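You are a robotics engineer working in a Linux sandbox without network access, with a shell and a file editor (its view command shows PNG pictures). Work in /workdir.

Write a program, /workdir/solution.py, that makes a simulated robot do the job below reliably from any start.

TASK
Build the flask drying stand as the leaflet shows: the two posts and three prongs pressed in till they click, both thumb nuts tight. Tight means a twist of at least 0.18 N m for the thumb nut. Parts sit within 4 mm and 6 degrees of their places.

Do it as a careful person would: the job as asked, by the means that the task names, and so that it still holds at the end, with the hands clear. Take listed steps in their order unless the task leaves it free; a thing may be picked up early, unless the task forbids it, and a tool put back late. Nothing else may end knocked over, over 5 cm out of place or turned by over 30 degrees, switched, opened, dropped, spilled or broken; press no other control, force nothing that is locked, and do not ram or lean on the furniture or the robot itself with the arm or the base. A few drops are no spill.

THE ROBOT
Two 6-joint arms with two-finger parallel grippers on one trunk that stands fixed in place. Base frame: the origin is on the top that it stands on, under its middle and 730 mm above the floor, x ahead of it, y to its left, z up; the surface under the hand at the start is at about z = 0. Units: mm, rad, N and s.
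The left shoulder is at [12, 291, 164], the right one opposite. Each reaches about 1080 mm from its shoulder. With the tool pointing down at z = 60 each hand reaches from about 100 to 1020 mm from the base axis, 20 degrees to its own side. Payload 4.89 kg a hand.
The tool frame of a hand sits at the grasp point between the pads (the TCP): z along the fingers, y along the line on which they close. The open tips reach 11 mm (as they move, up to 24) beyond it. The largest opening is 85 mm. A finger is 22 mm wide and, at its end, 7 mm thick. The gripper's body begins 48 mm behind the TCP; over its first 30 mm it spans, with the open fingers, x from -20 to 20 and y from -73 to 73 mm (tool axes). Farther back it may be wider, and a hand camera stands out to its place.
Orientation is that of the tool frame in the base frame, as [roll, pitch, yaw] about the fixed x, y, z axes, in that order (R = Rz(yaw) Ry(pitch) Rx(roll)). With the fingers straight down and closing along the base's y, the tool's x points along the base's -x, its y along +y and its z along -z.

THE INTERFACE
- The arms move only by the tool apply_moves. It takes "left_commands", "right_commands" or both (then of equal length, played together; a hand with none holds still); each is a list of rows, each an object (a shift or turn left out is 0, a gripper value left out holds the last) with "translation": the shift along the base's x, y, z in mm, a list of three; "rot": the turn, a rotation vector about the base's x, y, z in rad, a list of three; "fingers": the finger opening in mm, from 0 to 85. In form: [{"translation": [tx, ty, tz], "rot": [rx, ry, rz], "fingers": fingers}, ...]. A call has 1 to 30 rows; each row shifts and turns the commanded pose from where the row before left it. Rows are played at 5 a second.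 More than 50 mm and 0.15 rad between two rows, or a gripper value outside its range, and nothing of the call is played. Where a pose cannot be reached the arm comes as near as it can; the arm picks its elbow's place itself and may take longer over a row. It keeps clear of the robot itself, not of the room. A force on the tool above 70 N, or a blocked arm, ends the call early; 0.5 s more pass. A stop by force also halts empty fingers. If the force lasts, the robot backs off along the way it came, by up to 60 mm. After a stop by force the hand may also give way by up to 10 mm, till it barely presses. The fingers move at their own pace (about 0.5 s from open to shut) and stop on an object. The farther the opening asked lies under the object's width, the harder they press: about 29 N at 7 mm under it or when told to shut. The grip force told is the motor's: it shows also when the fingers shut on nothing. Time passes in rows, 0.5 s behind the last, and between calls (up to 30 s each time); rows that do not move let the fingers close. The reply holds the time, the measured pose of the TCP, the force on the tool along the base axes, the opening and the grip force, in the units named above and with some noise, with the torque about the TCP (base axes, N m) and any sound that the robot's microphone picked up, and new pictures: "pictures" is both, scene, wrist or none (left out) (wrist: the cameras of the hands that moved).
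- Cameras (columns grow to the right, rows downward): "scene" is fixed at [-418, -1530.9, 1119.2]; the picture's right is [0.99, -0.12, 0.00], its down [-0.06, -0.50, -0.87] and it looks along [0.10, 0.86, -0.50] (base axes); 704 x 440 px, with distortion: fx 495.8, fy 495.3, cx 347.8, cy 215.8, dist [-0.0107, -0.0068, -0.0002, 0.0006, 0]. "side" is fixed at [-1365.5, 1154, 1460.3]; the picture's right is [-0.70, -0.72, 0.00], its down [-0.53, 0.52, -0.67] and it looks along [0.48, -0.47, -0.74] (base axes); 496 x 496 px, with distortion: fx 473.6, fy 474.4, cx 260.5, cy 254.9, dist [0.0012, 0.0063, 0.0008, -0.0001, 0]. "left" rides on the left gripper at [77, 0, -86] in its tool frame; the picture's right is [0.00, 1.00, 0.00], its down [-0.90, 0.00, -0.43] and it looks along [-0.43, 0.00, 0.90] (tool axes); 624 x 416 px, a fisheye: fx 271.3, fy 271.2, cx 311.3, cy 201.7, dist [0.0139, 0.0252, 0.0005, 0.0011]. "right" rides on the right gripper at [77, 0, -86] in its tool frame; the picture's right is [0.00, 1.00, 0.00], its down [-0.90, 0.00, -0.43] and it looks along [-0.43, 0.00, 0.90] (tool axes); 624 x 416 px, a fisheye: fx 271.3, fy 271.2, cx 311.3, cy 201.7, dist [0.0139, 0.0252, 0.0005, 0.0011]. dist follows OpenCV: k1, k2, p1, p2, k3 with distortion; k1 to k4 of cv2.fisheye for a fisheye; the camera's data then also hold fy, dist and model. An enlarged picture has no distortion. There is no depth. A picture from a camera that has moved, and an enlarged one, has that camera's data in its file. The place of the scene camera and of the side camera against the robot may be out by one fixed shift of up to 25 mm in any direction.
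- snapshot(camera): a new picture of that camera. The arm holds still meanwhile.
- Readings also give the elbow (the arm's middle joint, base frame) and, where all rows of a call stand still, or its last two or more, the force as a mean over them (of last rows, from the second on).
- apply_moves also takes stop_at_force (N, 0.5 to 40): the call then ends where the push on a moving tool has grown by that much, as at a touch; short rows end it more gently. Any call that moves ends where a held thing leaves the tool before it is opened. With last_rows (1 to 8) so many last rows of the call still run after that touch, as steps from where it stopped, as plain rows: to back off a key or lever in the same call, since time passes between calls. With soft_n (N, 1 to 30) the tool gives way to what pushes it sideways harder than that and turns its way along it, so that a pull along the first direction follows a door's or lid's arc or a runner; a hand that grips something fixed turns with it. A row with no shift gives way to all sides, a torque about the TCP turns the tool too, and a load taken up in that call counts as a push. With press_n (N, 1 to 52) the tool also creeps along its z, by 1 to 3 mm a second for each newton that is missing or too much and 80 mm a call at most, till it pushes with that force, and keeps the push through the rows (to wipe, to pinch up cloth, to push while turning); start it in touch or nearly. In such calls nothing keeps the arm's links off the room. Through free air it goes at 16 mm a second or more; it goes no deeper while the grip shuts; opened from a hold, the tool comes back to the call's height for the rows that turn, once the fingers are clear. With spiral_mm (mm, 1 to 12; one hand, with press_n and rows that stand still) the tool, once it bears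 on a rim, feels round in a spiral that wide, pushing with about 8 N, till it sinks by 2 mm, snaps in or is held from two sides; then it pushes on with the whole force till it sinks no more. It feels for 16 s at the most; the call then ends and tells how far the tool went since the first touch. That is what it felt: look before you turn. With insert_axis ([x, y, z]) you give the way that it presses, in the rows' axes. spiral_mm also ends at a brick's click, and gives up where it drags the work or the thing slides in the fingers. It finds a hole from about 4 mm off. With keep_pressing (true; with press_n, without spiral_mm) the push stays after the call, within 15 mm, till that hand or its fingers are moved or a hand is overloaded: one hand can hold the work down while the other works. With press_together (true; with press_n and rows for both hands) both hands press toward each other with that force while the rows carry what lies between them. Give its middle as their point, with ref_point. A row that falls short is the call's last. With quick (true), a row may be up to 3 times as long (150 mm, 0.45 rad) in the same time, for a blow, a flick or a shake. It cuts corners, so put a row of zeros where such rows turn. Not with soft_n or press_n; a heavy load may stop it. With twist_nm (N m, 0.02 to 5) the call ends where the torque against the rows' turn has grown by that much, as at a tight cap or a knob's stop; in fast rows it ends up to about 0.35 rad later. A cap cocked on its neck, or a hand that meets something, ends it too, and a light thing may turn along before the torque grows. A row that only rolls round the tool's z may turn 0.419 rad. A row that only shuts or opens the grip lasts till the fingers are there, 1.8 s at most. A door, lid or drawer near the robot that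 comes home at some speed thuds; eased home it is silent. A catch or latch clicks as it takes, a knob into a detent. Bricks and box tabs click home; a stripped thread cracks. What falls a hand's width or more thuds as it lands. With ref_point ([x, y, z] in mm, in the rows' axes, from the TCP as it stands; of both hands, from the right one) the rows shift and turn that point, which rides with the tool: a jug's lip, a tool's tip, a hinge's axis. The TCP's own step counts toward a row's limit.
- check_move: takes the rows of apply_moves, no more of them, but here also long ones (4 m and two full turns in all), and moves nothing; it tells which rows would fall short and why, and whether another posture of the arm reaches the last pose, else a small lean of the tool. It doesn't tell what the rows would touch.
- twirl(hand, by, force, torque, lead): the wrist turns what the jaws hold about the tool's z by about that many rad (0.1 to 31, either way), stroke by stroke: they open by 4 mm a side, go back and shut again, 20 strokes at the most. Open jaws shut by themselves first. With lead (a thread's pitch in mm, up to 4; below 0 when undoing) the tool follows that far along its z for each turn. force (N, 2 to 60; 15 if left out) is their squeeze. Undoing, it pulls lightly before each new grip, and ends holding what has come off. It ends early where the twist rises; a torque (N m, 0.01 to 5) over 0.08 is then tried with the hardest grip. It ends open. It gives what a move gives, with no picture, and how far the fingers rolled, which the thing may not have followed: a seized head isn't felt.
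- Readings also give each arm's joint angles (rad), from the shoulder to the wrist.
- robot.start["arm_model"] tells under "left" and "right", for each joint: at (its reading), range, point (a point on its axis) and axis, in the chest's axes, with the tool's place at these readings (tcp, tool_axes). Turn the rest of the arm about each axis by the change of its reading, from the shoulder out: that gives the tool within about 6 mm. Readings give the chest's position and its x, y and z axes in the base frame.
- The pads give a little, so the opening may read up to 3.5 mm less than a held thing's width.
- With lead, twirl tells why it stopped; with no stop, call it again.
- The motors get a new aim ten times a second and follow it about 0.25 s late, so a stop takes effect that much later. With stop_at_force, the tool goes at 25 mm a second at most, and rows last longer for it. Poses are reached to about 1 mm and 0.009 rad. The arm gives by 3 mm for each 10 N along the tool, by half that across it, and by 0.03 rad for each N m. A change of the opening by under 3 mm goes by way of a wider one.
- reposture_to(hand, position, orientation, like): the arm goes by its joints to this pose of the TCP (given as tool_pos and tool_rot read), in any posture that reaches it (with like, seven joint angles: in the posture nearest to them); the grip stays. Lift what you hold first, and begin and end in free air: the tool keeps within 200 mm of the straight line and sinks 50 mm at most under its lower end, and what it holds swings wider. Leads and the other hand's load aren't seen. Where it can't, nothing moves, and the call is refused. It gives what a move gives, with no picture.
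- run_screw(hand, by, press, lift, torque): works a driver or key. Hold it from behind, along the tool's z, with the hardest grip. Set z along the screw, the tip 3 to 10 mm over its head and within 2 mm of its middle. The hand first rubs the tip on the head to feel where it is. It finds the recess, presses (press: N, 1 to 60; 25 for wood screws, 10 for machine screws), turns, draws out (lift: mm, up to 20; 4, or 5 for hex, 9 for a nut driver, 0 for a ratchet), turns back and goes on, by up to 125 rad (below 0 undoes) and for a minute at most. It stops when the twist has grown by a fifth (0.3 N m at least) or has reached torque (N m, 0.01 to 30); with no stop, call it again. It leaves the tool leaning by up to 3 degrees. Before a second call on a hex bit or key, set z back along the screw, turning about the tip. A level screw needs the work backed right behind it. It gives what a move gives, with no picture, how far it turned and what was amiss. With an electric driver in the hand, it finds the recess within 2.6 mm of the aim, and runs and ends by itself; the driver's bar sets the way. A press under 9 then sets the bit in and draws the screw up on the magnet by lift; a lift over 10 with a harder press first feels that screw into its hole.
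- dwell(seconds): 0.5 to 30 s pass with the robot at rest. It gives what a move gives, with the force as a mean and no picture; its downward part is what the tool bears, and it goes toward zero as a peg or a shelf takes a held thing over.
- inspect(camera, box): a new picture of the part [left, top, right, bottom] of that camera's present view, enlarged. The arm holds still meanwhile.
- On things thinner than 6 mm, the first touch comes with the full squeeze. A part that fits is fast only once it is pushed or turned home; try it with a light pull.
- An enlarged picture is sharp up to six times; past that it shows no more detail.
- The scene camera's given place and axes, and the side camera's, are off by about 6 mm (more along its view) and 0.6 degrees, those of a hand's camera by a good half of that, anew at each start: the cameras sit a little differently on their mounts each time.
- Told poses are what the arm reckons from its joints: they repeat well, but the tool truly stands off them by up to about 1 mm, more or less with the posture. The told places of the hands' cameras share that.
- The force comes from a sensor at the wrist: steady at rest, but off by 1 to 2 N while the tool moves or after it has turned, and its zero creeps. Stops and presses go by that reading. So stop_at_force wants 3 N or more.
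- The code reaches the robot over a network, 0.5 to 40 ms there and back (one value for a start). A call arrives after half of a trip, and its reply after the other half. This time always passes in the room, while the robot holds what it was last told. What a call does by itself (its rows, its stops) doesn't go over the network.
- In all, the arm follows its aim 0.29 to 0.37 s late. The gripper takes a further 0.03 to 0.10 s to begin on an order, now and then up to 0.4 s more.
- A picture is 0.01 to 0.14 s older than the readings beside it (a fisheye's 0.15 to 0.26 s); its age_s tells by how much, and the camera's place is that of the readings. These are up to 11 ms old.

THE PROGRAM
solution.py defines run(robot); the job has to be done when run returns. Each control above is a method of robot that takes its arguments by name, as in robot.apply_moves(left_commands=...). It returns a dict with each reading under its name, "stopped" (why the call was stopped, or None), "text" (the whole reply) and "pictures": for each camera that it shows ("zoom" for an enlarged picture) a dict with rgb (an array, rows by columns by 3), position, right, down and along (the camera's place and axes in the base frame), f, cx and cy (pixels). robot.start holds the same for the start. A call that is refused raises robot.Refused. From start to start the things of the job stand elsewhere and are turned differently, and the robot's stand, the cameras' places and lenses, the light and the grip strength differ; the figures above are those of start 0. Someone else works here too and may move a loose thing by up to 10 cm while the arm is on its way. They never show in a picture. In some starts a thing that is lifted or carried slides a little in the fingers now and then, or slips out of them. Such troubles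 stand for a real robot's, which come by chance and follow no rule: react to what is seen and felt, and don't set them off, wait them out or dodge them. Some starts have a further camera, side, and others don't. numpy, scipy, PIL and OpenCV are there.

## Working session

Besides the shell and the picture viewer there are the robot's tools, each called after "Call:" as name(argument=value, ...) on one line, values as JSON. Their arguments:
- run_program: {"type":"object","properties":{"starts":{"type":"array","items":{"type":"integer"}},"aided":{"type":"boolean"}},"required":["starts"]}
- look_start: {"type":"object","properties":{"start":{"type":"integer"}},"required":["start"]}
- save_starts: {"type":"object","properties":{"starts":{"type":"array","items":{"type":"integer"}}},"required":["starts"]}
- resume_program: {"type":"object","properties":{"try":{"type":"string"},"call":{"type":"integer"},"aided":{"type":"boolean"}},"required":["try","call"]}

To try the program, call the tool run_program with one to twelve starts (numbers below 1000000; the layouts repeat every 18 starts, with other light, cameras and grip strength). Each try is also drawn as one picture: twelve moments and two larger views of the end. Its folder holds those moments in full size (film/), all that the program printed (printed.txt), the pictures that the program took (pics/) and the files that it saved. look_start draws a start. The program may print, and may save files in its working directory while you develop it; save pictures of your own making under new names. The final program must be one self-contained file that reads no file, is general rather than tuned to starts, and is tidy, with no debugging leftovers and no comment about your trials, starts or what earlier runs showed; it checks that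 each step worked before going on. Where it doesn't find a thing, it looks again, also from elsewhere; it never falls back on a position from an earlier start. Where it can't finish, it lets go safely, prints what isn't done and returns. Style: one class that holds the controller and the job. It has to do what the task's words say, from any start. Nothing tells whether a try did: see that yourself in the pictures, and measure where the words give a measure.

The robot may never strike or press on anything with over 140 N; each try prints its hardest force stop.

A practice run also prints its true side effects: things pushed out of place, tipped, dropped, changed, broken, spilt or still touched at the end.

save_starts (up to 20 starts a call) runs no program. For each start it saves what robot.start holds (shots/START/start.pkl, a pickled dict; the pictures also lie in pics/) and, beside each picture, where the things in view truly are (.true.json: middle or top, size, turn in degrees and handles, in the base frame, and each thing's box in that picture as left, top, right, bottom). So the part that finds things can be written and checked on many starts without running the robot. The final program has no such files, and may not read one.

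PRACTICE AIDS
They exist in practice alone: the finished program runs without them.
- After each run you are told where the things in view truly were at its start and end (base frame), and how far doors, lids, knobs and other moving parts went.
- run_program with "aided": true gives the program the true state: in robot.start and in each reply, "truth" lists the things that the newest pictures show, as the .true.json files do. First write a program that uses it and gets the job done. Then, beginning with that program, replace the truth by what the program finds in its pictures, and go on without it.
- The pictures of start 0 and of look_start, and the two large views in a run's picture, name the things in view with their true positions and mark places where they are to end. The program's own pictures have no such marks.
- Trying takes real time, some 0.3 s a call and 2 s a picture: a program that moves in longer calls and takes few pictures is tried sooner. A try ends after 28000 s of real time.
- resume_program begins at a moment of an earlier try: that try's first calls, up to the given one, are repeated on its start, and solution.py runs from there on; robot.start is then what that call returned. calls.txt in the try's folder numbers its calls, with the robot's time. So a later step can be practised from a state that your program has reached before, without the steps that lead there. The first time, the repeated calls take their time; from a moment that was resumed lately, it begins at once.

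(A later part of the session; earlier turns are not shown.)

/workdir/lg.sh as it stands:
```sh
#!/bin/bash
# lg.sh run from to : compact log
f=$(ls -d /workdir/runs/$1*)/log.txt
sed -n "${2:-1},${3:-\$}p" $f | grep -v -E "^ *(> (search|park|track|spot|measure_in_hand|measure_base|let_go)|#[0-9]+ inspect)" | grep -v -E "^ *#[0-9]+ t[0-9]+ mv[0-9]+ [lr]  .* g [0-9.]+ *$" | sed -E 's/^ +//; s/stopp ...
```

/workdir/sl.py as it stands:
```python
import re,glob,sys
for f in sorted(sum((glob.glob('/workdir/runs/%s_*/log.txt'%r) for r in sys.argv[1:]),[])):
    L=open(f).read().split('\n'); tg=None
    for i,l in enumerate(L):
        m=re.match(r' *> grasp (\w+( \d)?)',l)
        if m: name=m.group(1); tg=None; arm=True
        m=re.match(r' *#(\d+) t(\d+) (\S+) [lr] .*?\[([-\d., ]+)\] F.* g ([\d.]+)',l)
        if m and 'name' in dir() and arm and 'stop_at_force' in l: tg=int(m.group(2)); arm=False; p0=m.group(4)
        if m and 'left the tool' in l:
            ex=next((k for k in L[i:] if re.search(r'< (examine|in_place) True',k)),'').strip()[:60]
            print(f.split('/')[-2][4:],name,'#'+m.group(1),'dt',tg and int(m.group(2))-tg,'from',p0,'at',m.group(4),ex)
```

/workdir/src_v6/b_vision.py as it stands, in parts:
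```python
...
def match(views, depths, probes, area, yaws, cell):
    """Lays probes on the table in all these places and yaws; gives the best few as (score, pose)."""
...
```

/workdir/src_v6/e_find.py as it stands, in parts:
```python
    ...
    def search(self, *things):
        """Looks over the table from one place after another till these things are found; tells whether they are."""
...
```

Call:
run_program(starts=[78,84,89,90,91,92,93,94,95,96,97,98])

```text
start 78: the program ran to its end; ended at 893 s after 488 calls; force stops 0; side effects: none; picture: runs/024_start78/film.png
truly, at the start (base frame, mm): drying stand base middle [255.0, 13.0, 26.0], turned -27.0 degrees; draining grid middle [168.0, 277.0, 5.0], turned -76.0 degrees; slotted shelf middle [483.0, 280.0, 5.0], turned 3.0 degrees; brush cup middle [328.0, -346.0, 35.0], turned 63.0 degrees; flask prong middle [466.0, -221.0, 70.0], turned -95.0 degrees; flask prong middle [461.0, -271.0, 70.0], turned -95.0 degrees; flask prong middle [456.0, -321.0, 70.0], turned -95.0 degrees; square post middle [475.0, -122.0, 78.0], turned -95.0 degrees; thumb nut middle [228.0, -173.0, 9.0], turned 96.0 degrees; square post middle [471.0, -171.0, 78.0], turned -95.0 degrees; thumb nut middle [151.0, -166.0, 9.0], turned -33.0 degrees; bud vase middle [680.0, -480.0, 75.0], turned -90.0 degrees; drying stand leaflet middle [635.0, -108.0, 133.0], turned -93.0 degrees; peg holder middle [466.0, -221.0, 9.0], turned -95.0 degrees; paper napkins middle [670.0, 460.0, 66.0], turned -78.0 degrees; napkin holder middle [670.0, 460.0, 47.0], turned -78.0 degrees
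truly, at the end (base frame, mm): drying stand base middle [256.0, 12.0, 26.0], turned -28.0 degrees; draining grid middle [212.0, -6.0, 29.0], turned -28.0 degrees; slotted shelf middle [277.0, 52.0, 154.0], turned -27.0 degrees; brush cup middle [325.0, -65.0, 59.0], turned 64.0 degrees; flask prong middle [155.0, 24.0, 91.0], turned -117.0 degrees; flask prong middle [212.0, -6.0, 91.0], turned -148.0 degrees; flask prong middle [270.0, -36.0, 91.0], turned -48.0 degrees; square post middle [188.0, 98.0, 97.0], turned -29.0 degrees; thumb nut middle [188.0, 98.0, 168.0], turned 59.0 degrees; square post middle [365.0, 6.0, 97.0], turned -28.0 degrees; thumb nut middle [365.0, 6.0, 168.0], turned 164.0 degrees
The stand is built.

start 84: the program ran to its end; ended at 1000 s after 555 calls; force stops 0; side effects: none; picture: runs/024_start84/film.png
truly, at the start (base frame, mm): drying stand base middle [213.0, 85.0, 26.0], turned -89.0 degrees; draining grid middle [-58.0, 257.0, 5.0], turned 126.0 degrees; slotted shelf middle [262.0, 364.0, 5.0], turned -60.0 degrees; brush cup middle [-30.0, -294.0, 35.0], turned -8.0 degrees; flask prong middle [295.0, -192.0, 70.0], turned -101.0 degrees; flask prong middle [286.0, -241.0, 70.0], turned -101.0 degrees; flask prong middle [276.0, -290.0, 70.0], turned -101.0 degrees; square post middle [314.0, -94.0, 78.0], turned -101.0 degrees; thumb nut middle [161.0, -288.0, 9.0], turned 23.0 degrees; square post middle [304.0, -143.0, 78.0], turned -101.0 degrees; thumb nut middle [93.0, 85.0, 9.0], turned -168.0 degrees; bud vase middle [530.0, -380.0, 75.0], turned -90.0 degrees; drying stand leaflet middle [503.0, 144.0, 133.0], turned -89.0 degrees; paper napkins middle [520.0, 560.0, 66.0],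 turned -78.0 degrees; peg holder middle [295.0, -192.0, 9.0], turned -101.0 degrees
truly, at the end (base frame, mm): drying stand base middle [212.0, 83.0, 26.0], turned -88.0 degrees; draining grid middle [175.0, 112.0, 29.0], turned 93.0 degrees; slotted shelf middle [257.0, 85.0, 154.0], turned -88.0 degrees; brush cup middle [180.0, -16.0, 59.0], turned -37.0 degrees; flask prong middle [173.0, 177.0, 91.0], turned -28.0 degrees; flask prong middle [175.0, 112.0, 91.0], turned -28.0 degrees; flask prong middle [178.0, 47.0, 91.0], turned -88.0 degrees; square post middle [253.0, 185.0, 97.0], turned -89.0 degrees; thumb nut middle [253.0, 185.0, 168.0], turned 131.0 degrees; square post middle [261.0, -15.0, 97.0], turned -88.0 degrees; thumb nut middle [261.0, -15.0, 168.0], turned -176.0 degrees; paper napkins middle [520.0, 560.0, 66.0], turned -78.0 degrees
Setback: a move ended early: stopped in row 5 (right hand): the held thing left the tool; the commanded pose is now the measured one
The stand is built.

start 89: the program ran to its end; ended at 947 s after 523 calls; force stops 0; side effects: none; picture: runs/024_start89/film.png
truly, at the start (base frame, mm): drying stand base middle [306.0, 105.0, 26.0], turned 144.0 degrees; draining grid middle [269.0, 381.0, 5.0], turned 33.0 degrees; slotted shelf middle [530.0, 322.0, 5.0], turned 15.0 degrees; brush cup middle [304.0, -294.0, 35.0], turned -73.0 degrees; flask prong middle [452.0, -225.0, 70.0], turned -98.0 degrees; flask prong middle [445.0, -275.0, 70.0], turned -98.0 degrees; flask prong middle [438.0, -324.0, 70.0], turned -98.0 degrees; square post middle [465.0, -126.0, 78.0], turned -98.0 degrees; thumb nut middle [310.0, -83.0, 9.0], turned -94.0 degrees; square post middle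 [459.0, -176.0, 78.0], turned -98.0 degrees; thumb nut middle [281.0, -197.0, 9.0], turned 9.0 degrees; drying stand leaflet middle [634.0, 8.0, 133.0], turned -89.0 degrees; bud vase middle [680.0, -430.0, 75.0], turned -90.0 degrees; paper napkins middle [670.0, 510.0, 66.0], turned -78.0 degrees; peg holder middle [452.0, -225.0, 9.0], turned -98.0 degrees; napkin holder middle [670.0, 510.0, 47.0], turned -78.0 degrees
truly, at the end (base frame, mm): drying stand base middle [303.0, 102.0, 26.0], turned 145.0 degrees; draining grid middle [349.0, 114.0, 29.0], turned -35.0 degrees; slotted shelf middle [277.0, 65.0, 154.0], turned -36.0 degrees; brush cup middle [245.0, 187.0, 59.0], turned 103.0 degrees; flask prong middle [401.0, 76.0, 91.0], turned -65.0 degrees; flask prong middle [348.0, 114.0, 91.0], turned -68.0 degrees; flask prong middle [295.0, 151.0, 91.0], turned 25.0 degrees; square post middle [358.0, 7.0, 97.0], turned -35.0 degrees; thumb nut middle [195.0, 123.0, 168.0], turned 110.0 degrees; square post middle [195.0, 123.0, 97.0], turned -37.0 degrees; thumb nut middle [358.0, 7.0, 168.0], turned -42.0 degrees
Setback: a move ended early: stopped in row 3 (left hand): the held thing left the tool; the commanded pose is now the measured one
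Setback: a move ended early: stopped in row 10 (left hand): the held thing left the tool; the commanded pose is now the measured one
The stand is built.

start 90: the program ran to its end; ended at 805 s after 468 calls; force stops 0; side effects: none; picture: runs/024_start90/film.png
truly, at the start (base frame, mm): drying stand base middle [350.0, 52.0, 26.0], turned -82.0 degrees; draining grid middle [181.0, 263.0, 5.0], turned -87.0 degrees; slotted shelf middle [514.0, 389.0, 5.0], turned -123.0 degrees; brush cup middle [263.0, -163.0, 35.0], turned -110.0 degrees; flask prong middle [401.0, -283.0, 70.0], turned -77.0 degrees; flask prong middle [412.0, -332.0, 70.0], turned -77.0 degrees; flask prong middle [423.0, -381.0, 70.0], turned -77.0 degrees; square post middle [378.0, -186.0, 78.0], turned -77.0 degrees; thumb nut middle [289.0, -237.0, 9.0], turned -122.0 degrees; square post middle [389.0, -235.0, 78.0], turned -77.0 degrees; thumb nut middle [561.0, -334.0, 9.0], turned 146.0 degrees; drying stand leaflet middle [625.0, -36.0, 133.0], turned -90.0 degrees; bud vase middle [680.0, -430.0, 75.0], turned -90.0 degrees; peg holder middle [401.0, -283.0, 9.0], turned -77.0 degrees
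truly, at the end (base frame, mm): drying stand base middle [350.0, 52.0, 26.0], turned -82.0 degrees; draining grid middle [310.0, 77.0, 29.0], turned -82.0 degrees; slotted shelf middle [394.0, 58.0, 154.0], turned -83.0 degrees; brush cup middle [327.0, -50.0, 59.0], turned -102.0 degrees; flask prong middle [301.0, 141.0, 91.0], turned 8.0 degrees; flask prong middle [310.0, 76.0, 91.0], turned 97.0 degrees; flask prong middle [319.0, 12.0, 91.0], turned -83.0 degrees; square post middle [381.0, 157.0, 97.0], turned -82.0 degrees; thumb nut middle [381.0, 157.0, 168.0], turned -120.0 degrees; square post middle [408.0, -42.0, 97.0], turned -84.0 degrees; thumb nut middle [408.0, -42.0, 168.0], turned 82.0 degrees
The stand is built.

start 91: the program ran to its end; ended at 826 s after 497 calls; force stops 0; side effects: none; picture: runs/024_start91/film.png
truly, at the start (base frame, mm): drying stand base middle [353.0, 95.0, 26.0], turned -95.0 degrees; draining grid middle [132.0, 229.0, 5.0], turned -97.0 degrees; slotted shelf middle [419.0, 437.0, 5.0], turned 49.0 degrees; brush cup middle [356.0, -412.0, 35.0], turned 150.0 degrees; flask prong middle [447.0, -221.0, 70.0], turned -76.0 degrees; flask prong middle [460.0, -270.0, 70.0], turned -76.0 degrees; flask prong middle [472.0, -318.0, 70.0], turned -76.0 degrees; square post middle [423.0, -124.0, 78.0], turned -76.0 degrees; thumb nut middle [165.0, -242.0, 9.0], turned 44.0 degrees; square post middle [435.0, -173.0, 78.0], turned -76.0 degrees; thumb nut middle [243.0, -107.0, 9.0], turned -88.0 degrees; drying stand leaflet middle [637.0, -6.0, 133.0], turned -89.0 degrees; peg holder middle [447.0, -221.0, 9.0], turned -76.0 degrees; bud vase middle [680.0, -430.0, 75.0], turned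 -90.0 degrees; paper napkins middle [670.0, 510.0, 66.0], turned -78.0 degrees; napkin holder middle [670.0, 510.0, 47.0], turned -78.0 degrees
truly, at the end (base frame, mm): drying stand base middle [352.0, 94.0, 26.0], turned -95.0 degrees; draining grid middle [318.0, 128.0, 29.0], turned -95.0 degrees; slotted shelf middle [396.0, 90.0, 154.0], turned 85.0 degrees; brush cup middle [307.0, 0.0, 59.0], turned 177.0 degrees; flask prong middle [324.0, 192.0, 91.0], turned -2.0 degrees; flask prong middle [318.0, 127.0, 91.0], turned 86.0 degrees; flask prong middle [313.0, 62.0, 91.0], turned -35.0 degrees; square post middle [405.0, 190.0, 97.0], turned -95.0 degrees; thumb nut middle [405.0, 190.0, 168.0], turned -2.0 degrees; square post middle [388.0, -9.0, 97.0], turned -97.0 degrees; thumb nut middle [388.0, -9.0, 168.0], turned -103.0 degrees
Setback: a move ended early: stopped in row 8 (right hand): the held thing left the tool; the commanded pose is now the measured one
Setback: the grid did not go home
The stand is built.

start 92: the program ran to its end; ended at 825 s after 485 calls; force stops 0; side effects: none; picture: runs/024_start92/film.png
truly, at the start (base frame, mm): drying stand base middle [279.0, -29.0, 26.0], turned -68.0 degrees; draining grid middle [103.0, 235.0, 5.0], turned 98.0 degrees; slotted shelf middle [366.0, 257.0, 5.0], turned -103.0 degrees; brush cup middle [63.0, -189.0, 35.0], turned 87.0 degrees; flask prong middle [257.0, -352.0, 70.0], turned -97.0 degrees; flask prong middle [250.0, -402.0, 70.0], turned -97.0 degrees; flask prong middle [244.0, -451.0, 70.0], turned -97.0 degrees; square post middle [269.0, -253.0, 78.0], turned -97.0 degrees; thumb nut middle [85.0, 31.0, 9.0], turned -146.0 degrees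; square post middle [263.0, -303.0, 78.0], turned -97.0 degrees; thumb nut middle [410.0, -270.0, 9.0], turned -18.0 degrees; drying stand leaflet middle [550.0, -32.0, 133.0], turned -91.0 degrees
truly, at the end (base frame, mm): drying stand base middle [278.0, -30.0, 26.0], turned -69.0 degrees; draining grid middle [233.0, -14.0, 29.0], turned 111.0 degrees; slotted shelf middle [320.0, -14.0, 154.0], turned -69.0 degrees; brush cup middle [279.0, -133.0, 59.0], turned 78.0 degrees; flask prong middle [210.0, 46.0, 91.0], turned 21.0 degrees; flask prong middle [234.0, -14.0, 91.0], turned -39.0 degrees; flask prong middle [257.0, -75.0, 91.0], turned -69.0 degrees; square post middle [284.0, 80.0, 97.0], turned -71.0 degrees; thumb nut middle [284.0, 80.0, 168.0], turned 100.0 degrees; square post middle [356.0, -107.0, 97.0], turned -69.0 degrees; thumb nut middle [356.0, -107.0, 168.0], turned 0.0 degrees
The stand is built.

start 93: the program ran to its end; ended at 837 s after 453 calls; force stops 0; side effects: none; picture: runs/024_start93/film.png
truly, at the start (base frame, mm): drying stand base middle [169.0, 81.0, 26.0], turned -96.0 degrees; draining grid middle [254.0, 349.0, 5.0], turned 14.0 degrees; slotted shelf middle [352.0, 119.0, 5.0], turned 68.0 degrees; brush cup middle [435.0, -50.0, 35.0], turned 14.0 degrees; flask prong middle [472.0, -255.0, 70.0], turned -93.0 degrees; flask prong middle [469.0, -305.0, 70.0], turned -93.0 degrees; flask prong middle [466.0, -355.0, 70.0], turned -93.0 degrees; square post middle [477.0, -155.0, 78.0], turned -93.0 degrees; thumb nut middle [484.0, 135.0, 9.0], turned -121.0 degrees; square post middle [475.0, -205.0, 78.0], turned -93.0 degrees; thumb nut middle [263.0, -186.0, 9.0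], turned -94.0 degrees; drying stand leaflet middle [644.0, 79.0, 133.0], turned -91.0 degrees; peg holder middle [472.0, -255.0, 9.0], turned -93.0 degrees; bud vase middle [680.0, -430.0, 75.0], turned -90.0 degrees; paper napkins middle [670.0, 510.0, 66.0], turned -78.0 degrees
truly, at the end (base frame, mm): drying stand base middle [169.0, 79.0, 26.0], turned -97.0 degrees; draining grid middle [137.0, 113.0, 29.0], turned 83.0 degrees; slotted shelf middle [213.0, 73.0, 154.0], turned 83.0 degrees; brush cup middle [121.0, -13.0, 59.0], turned 36.0 degrees; flask prong middle [145.0, 177.0, 91.0], turned 53.0 degrees; flask prong middle [137.0, 113.0, 91.0], turned 53.0 degrees; flask prong middle [129.0, 48.0, 91.0], turned -67.0 degrees; square post middle [226.0, 173.0, 97.0], turned -97.0 degrees; thumb nut middle [226.0, 173.0, 168.0], turned -149.0 degrees; square post middle [202.0, -26.0, 97.0], turned -97.0 degrees; thumb nut middle [202.0, -26.0, 168.0], turned -129.0 degrees
The stand is built.

start 94: the program ran to its end; ended at 790 s after 448 calls; force stops 0; side effects: none; picture: runs/024_start94/film.png
truly, at the start (base frame, mm): drying stand base middle [229.0, 46.0, 26.0], turned 76.0 degrees; draining grid middle [142.0, 299.0, 5.0], turned 165.0 degrees; slotted shelf middle [446.0, 430.0, 5.0], turned 30.0 degrees; brush cup middle [161.0, -304.0, 35.0], turned -153.0 degrees; flask prong middle [432.0, -266.0, 70.0], turned -75.0 degrees; flask prong middle [445.0, -314.0, 70.0], turned -75.0 degrees; flask prong middle [458.0, -362.0, 70.0], turned -75.0 degrees; square post middle [405.0, -169.0, 78.0], turned -75.0 degrees; thumb nut middle [358.0, -479.0, 9.0], turned 1.0 degrees; square post middle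 [418.0, -217.0, 78.0], turned -75.0 degrees; thumb nut middle [399.0, -58.0, 9.0], turned -161.0 degrees; drying stand leaflet middle [623.0, 79.0, 133.0], turned -86.0 degrees; peg holder middle [432.0, -266.0, 9.0], turned -75.0 degrees; bud vase middle [680.0, -430.0, 75.0], turned -90.0 degrees
truly, at the end (base frame, mm): drying stand base middle [229.0, 46.0, 26.0], turned 76.0 degrees; draining grid middle [256.0, 9.0, 29.0], turned 76.0 degrees; slotted shelf middle [185.0, 57.0, 154.0], turned -104.0 degrees; brush cup middle [287.0, 131.0, 59.0], turned -18.0 degrees; flask prong middle [240.0, -55.0, 91.0], turned -44.0 degrees; flask prong middle [256.0, 8.0, 91.0], turned -15.0 degrees; flask prong middle [272.0, 71.0, 91.0], turned -15.0 degrees; square post middle [160.0, -40.0, 97.0], turned -104.0 degrees; thumb nut middle [210.0, 154.0, 168.0], turned 94.0 degrees; square post middle [210.0, 154.0, 97.0], turned 75.0 degrees; thumb nut middle [160.0, -40.0, 168.0], turned 154.0 degrees
The stand is built.

start 95: the program ran to its end; ended at 813 s after 464 calls; force stops 0; side effects: none; picture: runs/024_start95/film.png
truly, at the start (base frame, mm): drying stand base middle [265.0, 63.0, 26.0], turned -71.0 degrees; draining grid middle [74.0, 247.0, 5.0], turned -103.0 degrees; slotted shelf middle [334.0, 449.0, 5.0], turned 143.0 degrees; brush cup middle [448.0, -329.0, 35.0], turned 97.0 degrees; flask prong middle [323.0, -235.0, 70.0], turned -91.0 degrees; flask prong middle [323.0, -285.0, 70.0], turned -91.0 degrees; flask prong middle [322.0, -335.0, 70.0], turned -91.0 degrees; square post middle [324.0, -135.0, 78.0], turned -91.0 degrees; thumb nut middle [105.0, 113.0, 9.0], turned -155.0 degrees; square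 post middle [324.0, -185.0, 78.0], turned -91.0 degrees; thumb nut middle [106.0, -70.0, 9.0], turned -77.0 degrees; bud vase middle [580.0, -430.0, 75.0], turned -90.0 degrees; drying stand leaflet middle [503.0, 97.0, 133.0], turned -90.0 degrees; paper napkins middle [570.0, 510.0, 66.0], turned -78.0 degrees; napkin holder middle [570.0, 510.0, 47.0], turned -78.0 degrees; peg holder middle [323.0, -235.0, 9.0], turned -91.0 degrees
truly, at the end (base frame, mm): drying stand base middle [265.0, 62.0, 26.0], turned -72.0 degrees; draining grid middle [221.0, 79.0, 29.0], turned -72.0 degrees; slotted shelf middle [308.0, 76.0, 154.0], turned 108.0 degrees; brush cup middle [261.0, -42.0, 59.0], turned 84.0 degrees; flask prong middle [201.0, 141.0, 91.0], turned -12.0 degrees; flask prong middle [222.0, 79.0, 91.0], turned -72.0 degrees; flask prong middle [242.0, 18.0, 91.0], turned -72.0 degrees; square post middle [277.0, 171.0, 97.0], turned -73.0 degrees; thumb nut middle [339.0, -19.0, 168.0], turned 122.0 degrees; square post middle [339.0, -19.0, 97.0], turned -72.0 degrees; thumb nut middle [277.0, 171.0, 168.0], turned -40.0 degrees
The stand is built.

start 96: the program ran to its end; ended at 823 s after 436 calls; force stops 0; side effects: none; picture: runs/024_start96/film.png
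truly, at the start (base frame, mm): drying stand base middle [255.0, 13.0, 26.0], turned -27.0 degrees; draining grid middle [168.0, 277.0, 5.0], turned -76.0 degrees; slotted shelf middle [483.0, 280.0, 5.0], turned 3.0 degrees; brush cup middle [328.0, -346.0, 35.0], turned 63.0 degrees; flask prong middle [466.0, -221.0, 70.0], turned -95.0 degrees; flask prong middle [461.0, -271.0, 70.0], turned -95.0 degrees; flask prong middle [456.0, -321.0, 70.0], turned -95.0 degrees; square post middle [475.0, -122.0, 78.0], turned -95.0 degrees; thumb nut middle [228.0, -173.0, 9.0], turned 96.0 degrees; square post middle [471.0, -171.0, 78.0], turned -95.0 degrees; thumb nut middle [151.0, -166.0, 9.0], turned -33.0 degrees; bud vase middle [680.0, -480.0, 75.0], turned -90.0 degrees; drying stand leaflet middle [635.0, -108.0, 133.0], turned -93.0 degrees; peg holder middle [466.0, -221.0, 9.0], turned -95.0 degrees
truly, at the end (base frame, mm): drying stand base middle [256.0, 13.0, 26.0], turned -28.0 degrees; draining grid middle [213.0, -5.0, 29.0], turned -27.0 degrees; slotted shelf middle [276.0, 52.0, 154.0], turned -28.0 degrees; brush cup middle [325.0, -65.0, 59.0], turned 65.0 degrees; flask prong middle [155.0, 25.0, 91.0], turned -118.0 degrees; flask prong middle [213.0, -5.0, 91.0], turned -160.0 degrees; flask prong middle [270.0, -36.0, 91.0], turned -58.0 degrees; square post middle [188.0, 99.0, 97.0], turned -27.0 degrees; thumb nut middle [365.0, 6.0, 168.0], turned 95.0 degrees; square post middle [365.0, 6.0, 97.0], turned -29.0 degrees; thumb nut middle [188.0, 99.0, 168.0], turned -42.0 degrees
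The stand is built.

start 97: the program ran to its end; ended at 729 s after 436 calls; force stops 0; side effects: none; picture: runs/024_start97/film.png
truly, at the start (base frame, mm): drying stand base middle [364.0, 174.0, 26.0], turned 90.0 degrees; draining grid middle [58.0, 180.0, 5.0], turned -51.0 degrees; slotted shelf middle [376.0, 498.0, 5.0], turned 125.0 degrees; brush cup middle [199.0, 59.0, 35.0], turned -67.0 degrees; flask prong middle [290.0, -100.0, 70.0], turned -84.0 degrees; flask prong middle [295.0, -149.0, 70.0], turned -84.0 degrees; flask prong middle [300.0, -199.0, 70.0], turned -84.0 degrees; square post middle [281.0, 0.0, 78.0], turned -84.0 degrees; thumb nut middle [222.0, -337.0, 9.0], turned 52.0 degrees; square post middle [285.0, -50.0, 78.0], turned -84.0 degrees; thumb nut middle [209.0, -14.0, 9.0], turned -79.0 degrees; drying stand leaflet middle [581.0, 117.0, 133.0], turned -87.0 degrees; paper napkins middle [620.0, 560.0, 66.0], turned -78.0 degrees; napkin holder middle [620.0, 560.0, 47.0], turned -78.0 degrees; bud vase middle [630.0, -380.0, 75.0], turned -90.0 degrees; peg holder middle [290.0, -100.0, 9.0], turned -84.0 degrees
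truly, at the end (base frame, mm): drying stand base middle [363.0, 174.0, 26.0], turned 90.0 degrees; draining grid middle [399.0, 144.0, 29.0], turned -90.0 degrees; slotted shelf middle [319.0, 174.0, 154.0], turned 90.0 degrees; brush cup middle [399.0, 270.0, 59.0], turned -68.0 degrees; flask prong middle [399.0, 79.0, 91.0], turned -61.0 degrees; flask prong middle [399.0, 144.0, 91.0], turned -61.0 degrees; flask prong middle [399.0, 209.0, 91.0], turned -1.0 degrees; square post middle [318.0, 74.0, 97.0], turned -91.0 degrees; thumb nut middle [318.0, 274.0, 168.0], turned -135.0 degrees; square post middle [318.0, 274.0, 97.0], turned -90.0 degrees; thumb nut middle [318.0, 74.0, 168.0], turned -131.0 degrees
The stand is built.

start 98: the program ran to its end; ended at 942 s after 523 calls; force stops 0; side effects: none; picture: runs/024_start98/film.png
truly, at the start (base frame, mm): drying stand base middle [264.0, 65.0, 26.0], turned 37.0 degrees; draining grid middle [171.0, 284.0, 5.0], turned -156.0 degrees; slotted shelf middle [453.0, 346.0, 5.0], turned -72.0 degrees; brush cup middle [480.0, 6.0, 35.0], turned -168.0 degrees; flask prong middle [458.0, -244.0, 70.0], turned -74.0 degrees; flask prong middle [472.0, -292.0, 70.0], turned -74.0 degrees; flask prong middle [485.0, -340.0, 70.0], turned -74.0 degrees; square post middle [430.0, -148.0, 78.0], turned -74.0 degrees; thumb nut middle [482.0, 96.0, 9.0], turned -79.0 degrees; square post middle [444.0, -196.0, 78.0], turned -74.0 degrees; thumb nut middle [308.0, -288.0, 9.0], turned -43.0 degrees; peg holder middle [458.0, -244.0, 9.0], turned -74.0 degrees; bud vase middle [680.0, -430.0, 75.0], turned -90.0 degrees; drying stand leaflet middle [644.0, 69.0, 133.0], turned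 -94.0 degrees; paper napkins middle [670.0, 510.0, 66.0], turned -78.0 degrees
truly, at the end (base frame, mm): drying stand base middle [265.0, 66.0, 26.0], turned 36.0 degrees; draining grid middle [262.0, 19.0, 29.0], turned -144.0 degrees; slotted shelf middle [238.0, 101.0, 154.0], turned -144.0 degrees; brush cup middle [364.0, 95.0, 59.0], turned -162.0 degrees; flask prong middle [209.0, -20.0, 91.0], turned -83.0 degrees; flask prong middle [262.0, 19.0, 91.0], turned -54.0 degrees; flask prong middle [314.0, 58.0, 91.0], turned 7.0 degrees; square post middle [157.0, 43.0, 97.0], turned 36.0 degrees; thumb nut middle [318.0, 161.0, 168.0], turned -114.0 degrees; thumb nut middle [157.0, 43.0, 168.0], turned -131.0 degrees
The stand is built.
```

```bash
cd /workdir; ls runs/024_start91; cat runs/024_start91/printed.txt; python3 sl.py 024; grep -n "PRINT\|> install\|> lose" runs/024_start91/log.txt | head -30
```

```text
calls.txt
film
film.png
log.txt
marks.pkl
pics
printed.txt
solution.py
states.pkl
Setback: a move ended early: stopped in row 8 (right hand): the held thing left the tool; the commanded pose is now the measured one
Setback: the grid did not go home
The stand is built.
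start84 grid #122 dt 4 from -57.1, 258.5, 22.8 at -56.6, 258.2, 232.0 < examine True at [-57.5 259.    5.2] yaw 125.4 tilt 0.1
start89 shelf #204 dt 4 from 530.5, 321.5, 23.0 at 530.4, 321.4, 52.4 < examine True at [530.1 323.    5.1] yaw 15.0 tilt 0.1
start89 shelf #233 dt 7 from 530.2, 322.7, 23.3 at 386.6, 127.4, 233.8 < examine True at [418.7 172.3   5. ] yaw 142.1 tilt 0.0
start91 grid #70 dt 6 from 132.4, 229.6, 22.8 at 318.5, 128.7, 230.8 < examine True at [339.5 123.7  40. ] yaw -95.0 tilt 23.1
start91 grid #109 dt 12 from 347.5, 123.5, 59.5 at 319.4, 128.6, 66.8 < in_place True at [318.9 127.9  29.1] yaw -95.0 tilt 0.2
107:> install grid
133:PRINT Setback: a move ended early: stopped in row 8 (right hand): the held thing left the tool; the commanded pose is now the measured one
134:> lose grid
136:> install grid
214:PRINT Setback: the grid did not go home
215:> lose grid
218:> install grid
254:> install cup
317:> install post 1
385:> install post 2
440:> install shelf
503:> install nut 1
613:> install nut 2
714:> install prong 1
784:> install prong 2
867:> install prong 3
939:PRINT The stand is built.
```

View /workdir/runs/024_start91/film.png

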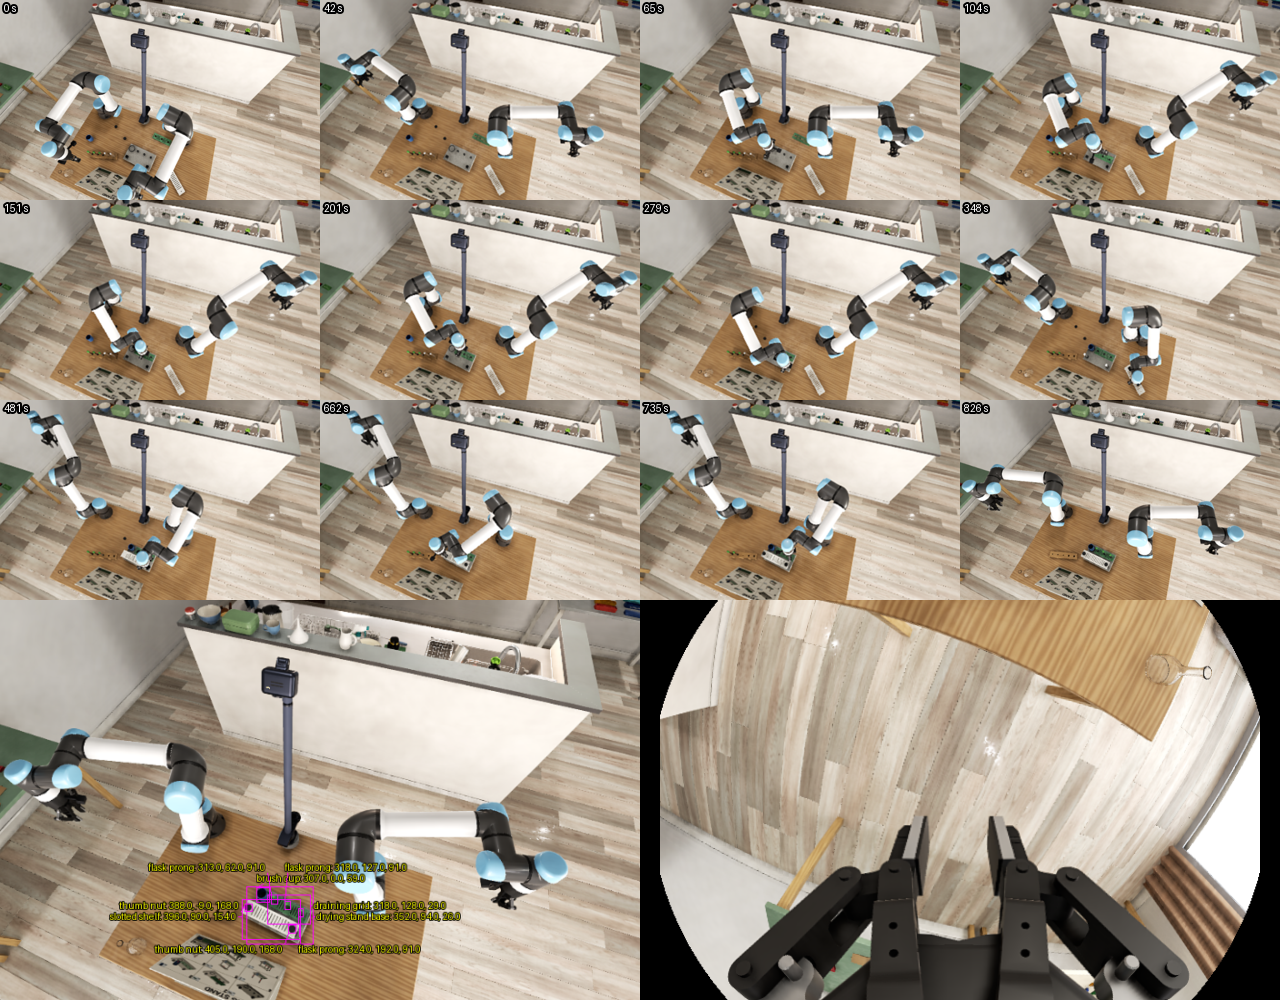

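```bash
cd /workdir; W=190 ./lg.sh 024_start91 128 254 2>/dev/null || sed -n 128,254p runs/024_start91/log.txt | cut -c1-190
```

```text
> bring grid right
#70 t97 mv8 r [318.5, 128.7, 230.8] F [-0.9, 0.0, 0.0] Tz 0.0 g 0.0 STOP the held thing left the tool; the commanded pose is now the measured one HEARD thud
< EXC bring RuntimeError('a move ended early: the held thing left the tool; the commanded pose is now the measured one')
< EXC install RuntimeError('a move ended early: the held thing left the tool; the commanded pose is now the measured one')
PRINT Setback: a move ended early: the held thing left the tool; the commanded pose is now the measured one
> lose grid
> install grid
> pick grid
#74 snapshot right 
> in_place grid
> sits grid
fit grid q 0.02 seen 0.43 moved [0.01 0.14 0.01] [0. -0. -0.] 
< sits False
< in_place False at [318.5 128.4 5.5] yaw 84.7 tilt 0.3 
> glimpse grid 330
cand grid (330,) [(0.98, 338.0, 125.0), (0.98, 337.0, 125.0), (0.97, 343.0, 121.0)]
< glimpse (array([338., 125., 29.]), 1)
> examine grid
#77 snapshot right 
#80 snapshot right 
#83 snapshot right 
#86 snapshot right 
cand grid (45,) [(0.92, 336.0, 125.0), (0.89, 339.0, 124.0), (0.87, 339.0, 122.0)]
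< examine True at [339.5 123.7 40. ] yaw -95.0 tilt 23.1 
plan grid ('right', array([348., 123., 59.]), 'tilt 23', 'cost 2.1') 0.3s
#90 snapshot right 
fit grid q 1.00 seen 1.00 moved [-0.16 -0.01 0.01] [-0. 0. -1.] 
< track True at [339.3 123.7 40. ] yaw -95.1 tilt 23.1 
#93 snapshot right 
fit grid q 1.00 seen 1.00 moved [0.09 0.19 0.1 ] [-1. 0. 0.] 
< track True at [339.4 123.9 40.1] yaw -95.0 tilt 23.1 
> grasp grid right
#99 t139 mv11 r {'stop_at_force': 7} [347.5, 123.5, 59.5] F [-0.4, 0.7, 0.6] Tz 0.03 g 74.5 
> bring grid right
#104 snapshot right 
fit grid q 1.00 seen 0.66 moved [-0.23 0.2 -0.33] [6. 1. -1.] 
< measure_in_hand True at [318.6 127.7 212.8] yaw -94.7 tilt 0.5 inhand [1.05 0.24 26.56] pitch 0.1
fit base q 0.89 seen 0.42 moved [-0.07 -0.14 -0. ] [-0. 1. -0.] 
< track True at [352.2 94.8 26. ] yaw -95.0 tilt 0.2 
#107 snapshot right 
fit grid q 0.98 seen 0.65 moved [-0.03 0.13 0.09] [-5. 1. 1.] 
< measure_in_hand True at [319.1 127.9 56.6] yaw -95.1 tilt 0.1 inhand [0.93 0.29 26.47] pitch -0.2
> insert grid right
#109 t151 mv13 r {'stop_at_force': 4.5} [319.4, 128.6, 66.8] F [0.1, 0.1, 0.3] Tz -0.01 g 0.0 STOP the held thing left the tool; the commanded pose is now the measured one 
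#110 t152 mv5 r {'press_n': 6} [319.8, 128.7, 63.7] F [-0.8, -1.4, 5.1] Tz -0.02 g 0.0 
#111 t169 mv5 r {'press_n': 8, 'spiral_mm': 4} [315.2, 131.0, 63.6] F [-0.6, -4.4, 8.0] Tz -0.04 g 0.0 the right tool went since the first touch: [-4.4, 2.0, -0.1]
#112 t170 mv9 r {'stop_at_force': 4.5} [315.0, 131.0, 63.7] F [-0.2, 0.2, 1.1] Tz 0.0 g 0.0 STOP touch
#113 t172 mv5 r {'press_n': 6} [315.1, 131.0, 63.6] F [-0.8, -1.2, 5.3] Tz 0.0 g 0.0 
< EXC insert RuntimeError('the grid did not go home')
< EXC install RuntimeError('the grid did not go home')
PRINT Setback: the grid did not go home
> lose grid
> install grid
> pick grid
#119 snapshot right 
> in_place grid
> sits grid
fit grid q 1.00 seen 0.34 moved [-0.95 0.63 0.12] [-2. -2. -1.] 
< in_place True at [318.9 127.9 29.1] yaw -95.0 tilt 0.2 
plan grid ('right', array([319., 128., 47.]), 'tilt 0', 'cost 0.3') 0.3s
#123 snapshot right 
fit grid q 1.00 seen 0.45 moved [-0.77 0.2 0.12] [-0. 0. -2.] 
< track True at [318.2 128.1 29.2] yaw -95.1 tilt 0.2 
#126 snapshot right 
> grasp grid right 30
#128 t192 mv8 r {'stop_at_force': 7} [318.3, 128.0, 47.9] F [0.0, 0.1, 0.2] Tz -0.01 g 74.1 
> insert grid right
#130 t195 mv2 r {'stop_at_force': 4.5} [318.6, 128.2, 48.1] F [0.1, 0.6, 0.8] Tz 0.03 g 55.9 STOP touch
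#131 t197 mv5 r {'press_n': 6} [318.8, 128.3, 48.1] F [-2.1, -0.8, 7.4] Tz -0.15 g 55.9 
#135 snapshot right 
fit base q 0.81 seen 0.90 moved [-0.04 -0.06 -0.08] [-1. 0. 0.] 
> sits grid
fit grid q 1.00 seen 0.43 moved [-0.91 0.63 0.36] [-3. 0. -1.] 
> install cup
```

```bash
cd /workdir; cat > tq.py <<'E'
# tq.py RUN : final twist borne by each nut, clicks heard
import sys,glob,re
for d in sorted(glob.glob('runs/%s_start*'%sys.argv[1])):
    L=open(d+'/log.txt').read().split('\n'); out=[]; inside=False; tz=[]
    for l in L:
        if '> tighten' in l: inside=True; tz=[]
        elif inside and re.match(r' *#\d+ t',l) and len(l)-len(l.lstrip())>=2: tz.append(float(re.search(r'Tz (\S+)',l).group(1)))
        elif inside and len(l)-len(l.lstrip())<2: inside=False; out.append('%.2f(%d)'%(tz[-2]-tz[-1],len(tz)))
    t='\n'.join(L); print(d[5:],out,'snap',t.count('snap ') or t.count('snap')-t.count('snapshot'),'pop',t.count('pop'),set(re.findall('HEARD (.*)',t)) if len(sys.argv)>2 else '')
E
python3 tq.py 024; python3 tq.py 024 x | tail -2
```

```text
024_start78 ['0.31(53)', '0.27(37)'] snap 11 pop 6 
024_start84 ['0.35(41)', '0.36(36)'] snap 9 pop 4 
024_start89 ['0.31(33)', '0.29(35)'] snap 6 pop 1 
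024_start90 ['0.29(34)', '0.32(36)'] snap 7 pop 2 
024_start91 ['0.37(39)', '0.30(35)'] snap 10 pop 5 
024_start92 ['0.26(48)', '0.33(36)'] snap 12 pop 7 
024_start93 ['0.26(35)', '0.28(33)'] snap 1 pop 3 
024_start94 ['0.33(36)', '0.35(33)'] snap 10 pop 5 
024_start95 ['0.28(39)', '0.29(51)'] snap 10 pop 5 
024_start96 ['0.33(36)', '0.28(33)'] snap 10 pop 5 
024_start97 ['0.30(36)', '0.34(36)'] snap 7 pop 2 
024_start98 ['0.28(36)', '0.22(127)'] snap 9 pop 4 
024_start97 ['0.30(36)', '0.34(36)'] snap 7 pop 2 {'pop', 'snap'}
024_start98 ['0.28(36)', '0.22(127)'] snap 9 pop 4 {'pop', 'snap'}
```

```bash
cd /workdir; for s in 92 93 98; do echo == $s; grep -n "HEARD\|> install\|> push_home\|> tighten" runs/024_start$s/log.txt | cut -c1-170; done
```

```text
== 92
123:> install grid
179:> install cup
233:> install post 1
289:  #152 t229 mv20 r {'stop_at_force': 4.5} [283.8, 79.8, 135.4] F [-0.3, 0.5, -2.1] Tz -0.01 g 14.0 STOP stopped in row 20 (right hand): the force on the tool changed 
300:> install post 2
359:  #180 t272 mv19 r {'stop_at_force': 4.5} [357.1, -105.2, 133.2] F [-1.4, -0.8, -1.3] Tz 0.0 g 14.0 STOP stopped in row 19 (right hand): the force on the tool changed
370:> install shelf
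427:> install nut 1
462:> install nut 1
511: > tighten nut 1 right
522:  #270 t415 mv13 r {'twist_nm': 0.15} [284.1, 79.3, 188.0] F [3.8, -0.1, 0.2] Tz -0.13 g 27.6  HEARD pop
530:  #278 t441 mv13 r {'twist_nm': 0.15} [284.2, 80.7, 187.4] F [2.8, 2.7, 0.2] Tz -0.12 g 27.1  HEARD snap
541:  #289 t478 mv11 r  [283.7, 80.8, 187.8] F [-2.0, 1.4, -0.7] Tz 0.04 g 38.4  HEARD pop
542:  #290 t480 mv7 r  [283.4, 80.5, 188.1] F [-0.2, 3.7, 2.0] Tz 0.11 g 27.1  HEARD snap
547:  #295 t489 mv7 r  [283.3, 79.4, 186.9] F [-0.6, -1.0, 0.1] Tz 0.17 g 28.1  HEARD pop
555:  #302 t504 mv6 r  [283.7, 80.6, 188.3] F [0.1, 0.1, -0.8] Tz -0.01 g 38.4  HEARD snap
557:  #304 t508 mv7 r  [281.9, 79.9, 187.9] F [-2.9, 2.6, 2.7] Tz 0.14 g 28.1  HEARD pop
563: > push_home nut 1
570:  #316 t526 mv7 r {'stop_at_force': 4.5} [284.7, 80.3, 200.3] F [-0.9, 0.2, 1.7] Tz 0.02 g 0.0 STOP stopped in row 7 (right hand): the force on the tool changed by as
581:> install nut 2
631: > tighten nut 2 right
652:  #369 t638 mv13 r {'twist_nm': 0.15} [356.4, -106.0, 187.7] F [3.5, -1.0, 3.3] Tz -0.1 g 27.6  HEARD pop
660:  #377 t665 mv13 r {'twist_nm': 0.15} [355.8, -107.2, 187.4] F [0.6, -4.2, 3.7] Tz 0.02 g 27.6  HEARD snap
662:  #379 t670 mv13 r {'twist_nm': 0.15} [355.9, -107.0, 187.9] F [-0.2, -1.1, -1.6] Tz -0.1 g 27.6 STOP stopped in row 5 (right hand): the torque grew by the amount ask
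664:  #381 t675 mv7 r  [356.0, -106.8, 187.8] F [-3.0, -5.3, 3.7] Tz 0.13 g 27.6  HEARD snap
665:  #382 t678 mv7 r  [356.0, -106.3, 187.6] F [-2.0, -3.4, 0.9] Tz 0.21 g 28.1  HEARD pop
666:  #383 t680 mv7 r  [356.4, -106.8, 187.3] F [-1.3, -4.3, 1.4] Tz 0.41 g 27.1  HEARD snap
670: > push_home nut 2
685:> install prong 1
749:  #419 t729 mv12 r {'stop_at_force': 4.5} [210.5, 46.4, 149.8] F [-0.5, 0.8, -2.7] Tz 0.01 g 13.6 STOP stopped in row 12 (right hand): the force on the tool changed b
760:> install prong 2
833:  #447 t766 mv11 r {'stop_at_force': 4.5} [234.0, -14.4, 150.1] F [0.1, -0.6, -2.6] Tz -0.03 g 13.6 STOP stopped in row 11 (right hand): the force on the tool changed
844:> install prong 3
920:  #478 t814 mv12 r {'stop_at_force': 4.5} [256.4, -75.6, 150.2] F [0.9, -3.4, -0.5] Tz -0.01 g 13.6 STOP stopped in row 12 (right hand): the force on the tool changed
== 93
116:> install grid
171:> install cup
255:> install post 1
313:  #145 t241 mv19 r {'stop_at_force': 4.5} [224.0, 174.9, 136.7] F [1.0, 0.9, -2.6] Tz 0.01 g 14.0 STOP stopped in row 19 (right hand): the force on the tool changed b
324:> install post 2
371:  #175 t285 mv5 r {'press_n': 12, 'spiral_mm': 4} [203.3, -23.6, 135.2] F [0.2, 0.9, 1.2] Tz -0.01 g 14.0 STOP stopped in row 5 (right hand): it sank and bears again,
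383:> install shelf
443:> install nut 1
489: > tighten nut 1 right
518:  #264 t474 mv13 r {'twist_nm': 0.15} [226.0, 173.2, 188.4] F [-1.6, -1.7, 3.0] Tz -0.02 g 27.2 STOP stopped in row 9 (right hand): the torque grew by the amount aske
520:  #266 t479 mv7 r  [226.2, 173.6, 188.4] F [2.8, 0.9, 0.9] Tz -0.01 g 27.2  HEARD snap
521:  #267 t482 mv7 r  [225.7, 173.6, 188.3] F [2.5, 1.2, 1.6] Tz 0.15 g 27.2  HEARD pop
527: > push_home nut 1
531:  #276 t496 mv7 r {'stop_at_force': 4.5} [225.3, 172.9, 200.1] F [-0.8, 0.3, 3.6] Tz 0.02 g 0.0  HEARD snap
542:> install nut 2
595: > tighten nut 2 left
618:  #334 t638 mv13 l {'twist_nm': 0.15} [201.9, -25.7, 188.0] F [1.9, -3.8, -1.3] Tz 0.01 g 27.6  HEARD pop
624:  #340 t658 mv13 l {'twist_nm': 0.15} [202.9, -25.2, 188.5] F [-0.8, 0.1, -0.7] Tz -0.19 g 27.2 STOP stopped in row 9 (left hand): the torque grew by the amount asked
631: > push_home nut 2
646:> install prong 1
710:  #383 t733 mv11 r {'stop_at_force': 4.5} [144.9, 177.1, 150.2] F [-0.8, 1.5, -2.1] Tz 0.0 g 13.6 STOP stopped in row 11 (right hand): the force on the tool changed b
721:> install prong 2
783:  #414 t777 mv11 r {'stop_at_force': 4.5} [137.1, 112.6, 149.7] F [0.5, -0.7, -1.3] Tz -0.01 g 13.6 STOP stopped in row 11 (right hand): the force on the tool changed
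794:> install prong 3
869:  #444 t823 mv12 r {'stop_at_force': 4.5} [128.9, 48.0, 149.4] F [2.2, 0.8, -0.7] Tz 0.02 g 13.6 STOP stopped in row 12 (right hand): the force on the tool changed by
== 98
102:> install grid
157:> install cup
245:> install post 1
290:  #133 t183 mv19 r {'stop_at_force': 4.5} [157.8, 41.8, 134.6] F [0.2, -2.0, -2.2] Tz -0.02 g 14.0 STOP stopped in row 19 (right hand): the force on the tool changed 
301:> install post 2
375:  #162 t231 mv19 r {'stop_at_force': 4.5} [318.0, 160.8, 135.1] F [0.2, -0.5, -1.0] Tz 0.0 g 14.0 STOP stopped in row 19 (right hand): the force on the tool changed b
386:> install shelf
443:> install nut 1
505: > tighten nut 1 left
536:  #251 t433 mv13 l {'twist_nm': 0.15} [158.3, 40.5, 188.4] F [1.3, 0.1, 0.3] Tz -0.16 g 27.2 STOP stopped in row 6 (left hand): the torque grew by the amount asked; t
538:  #253 t438 mv7 l  [158.2, 41.8, 188.3] F [1.1, -1.1, 2.4] Tz -0.1 g 26.8  HEARD snap
539:  #254 t440 mv7 l  [157.8, 41.9, 188.1] F [0.1, -1.6, 2.4] Tz 0.14 g 27.2  HEARD pop
540:  #255 t442 mv5 l  [157.9, 41.8, 188.2] F [1.0, -1.7, 2.7] Tz 0.21 g 27.2  HEARD snap
541:  #256 t444 mv5 l  [157.7, 41.8, 187.2] F [1.3, -1.7, -0.4] Tz -0.07 g 38.4  HEARD pop
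544: > push_home nut 1
550:  #264 t454 mv7 l {'stop_at_force': 4.5} [157.9, 41.6, 201.0] F [-0.4, 0.3, 1.2] Tz 0.0 g 0.0 STOP stopped in row 7 (left hand): the force on the tool changed by as m
561:> install nut 2
617: > tighten nut 2 left
710:  #384 t723 mv13 l {'twist_nm': 0.15} [319.7, 160.4, 188.8] F [1.0, 0.7, -0.2] Tz -0.17 g 27.2 STOP stopped in row 5 (left hand): the torque grew by the amount asked;
711:  #385 t724 mv5 l  [319.7, 160.4, 188.8] F [-0.4, 0.1, -0.5] Tz 0.0 g 38.4  HEARD snap
754: > push_home nut 2
770:> install prong 1
813:  #456 t840 mv11 l {'stop_at_force': 4.5} [210.2, -20.8, 149.5] F [-0.1, 0.9, -2.2] Tz 0.01 g 13.6 STOP stopped in row 11 (left hand): the force on the tool changed b
823:> install prong 2
885:  #486 t891 mv11 r {'stop_at_force': 4.5} [261.9, 18.5, 149.5] F [0.1, 0.2, -2.0] Tz 0.01 g 13.2 STOP stopped in row 11 (right hand): the force on the tool changed by
896:> install prong 3
966:  #515 t929 mv11 r {'stop_at_force': 4.5} [315.0, 57.0, 149.4] F [-1.2, -0.6, -1.2] Tz 0.02 g 13.2 STOP stopped in row 11 (right hand): the force on the tool changed 
```

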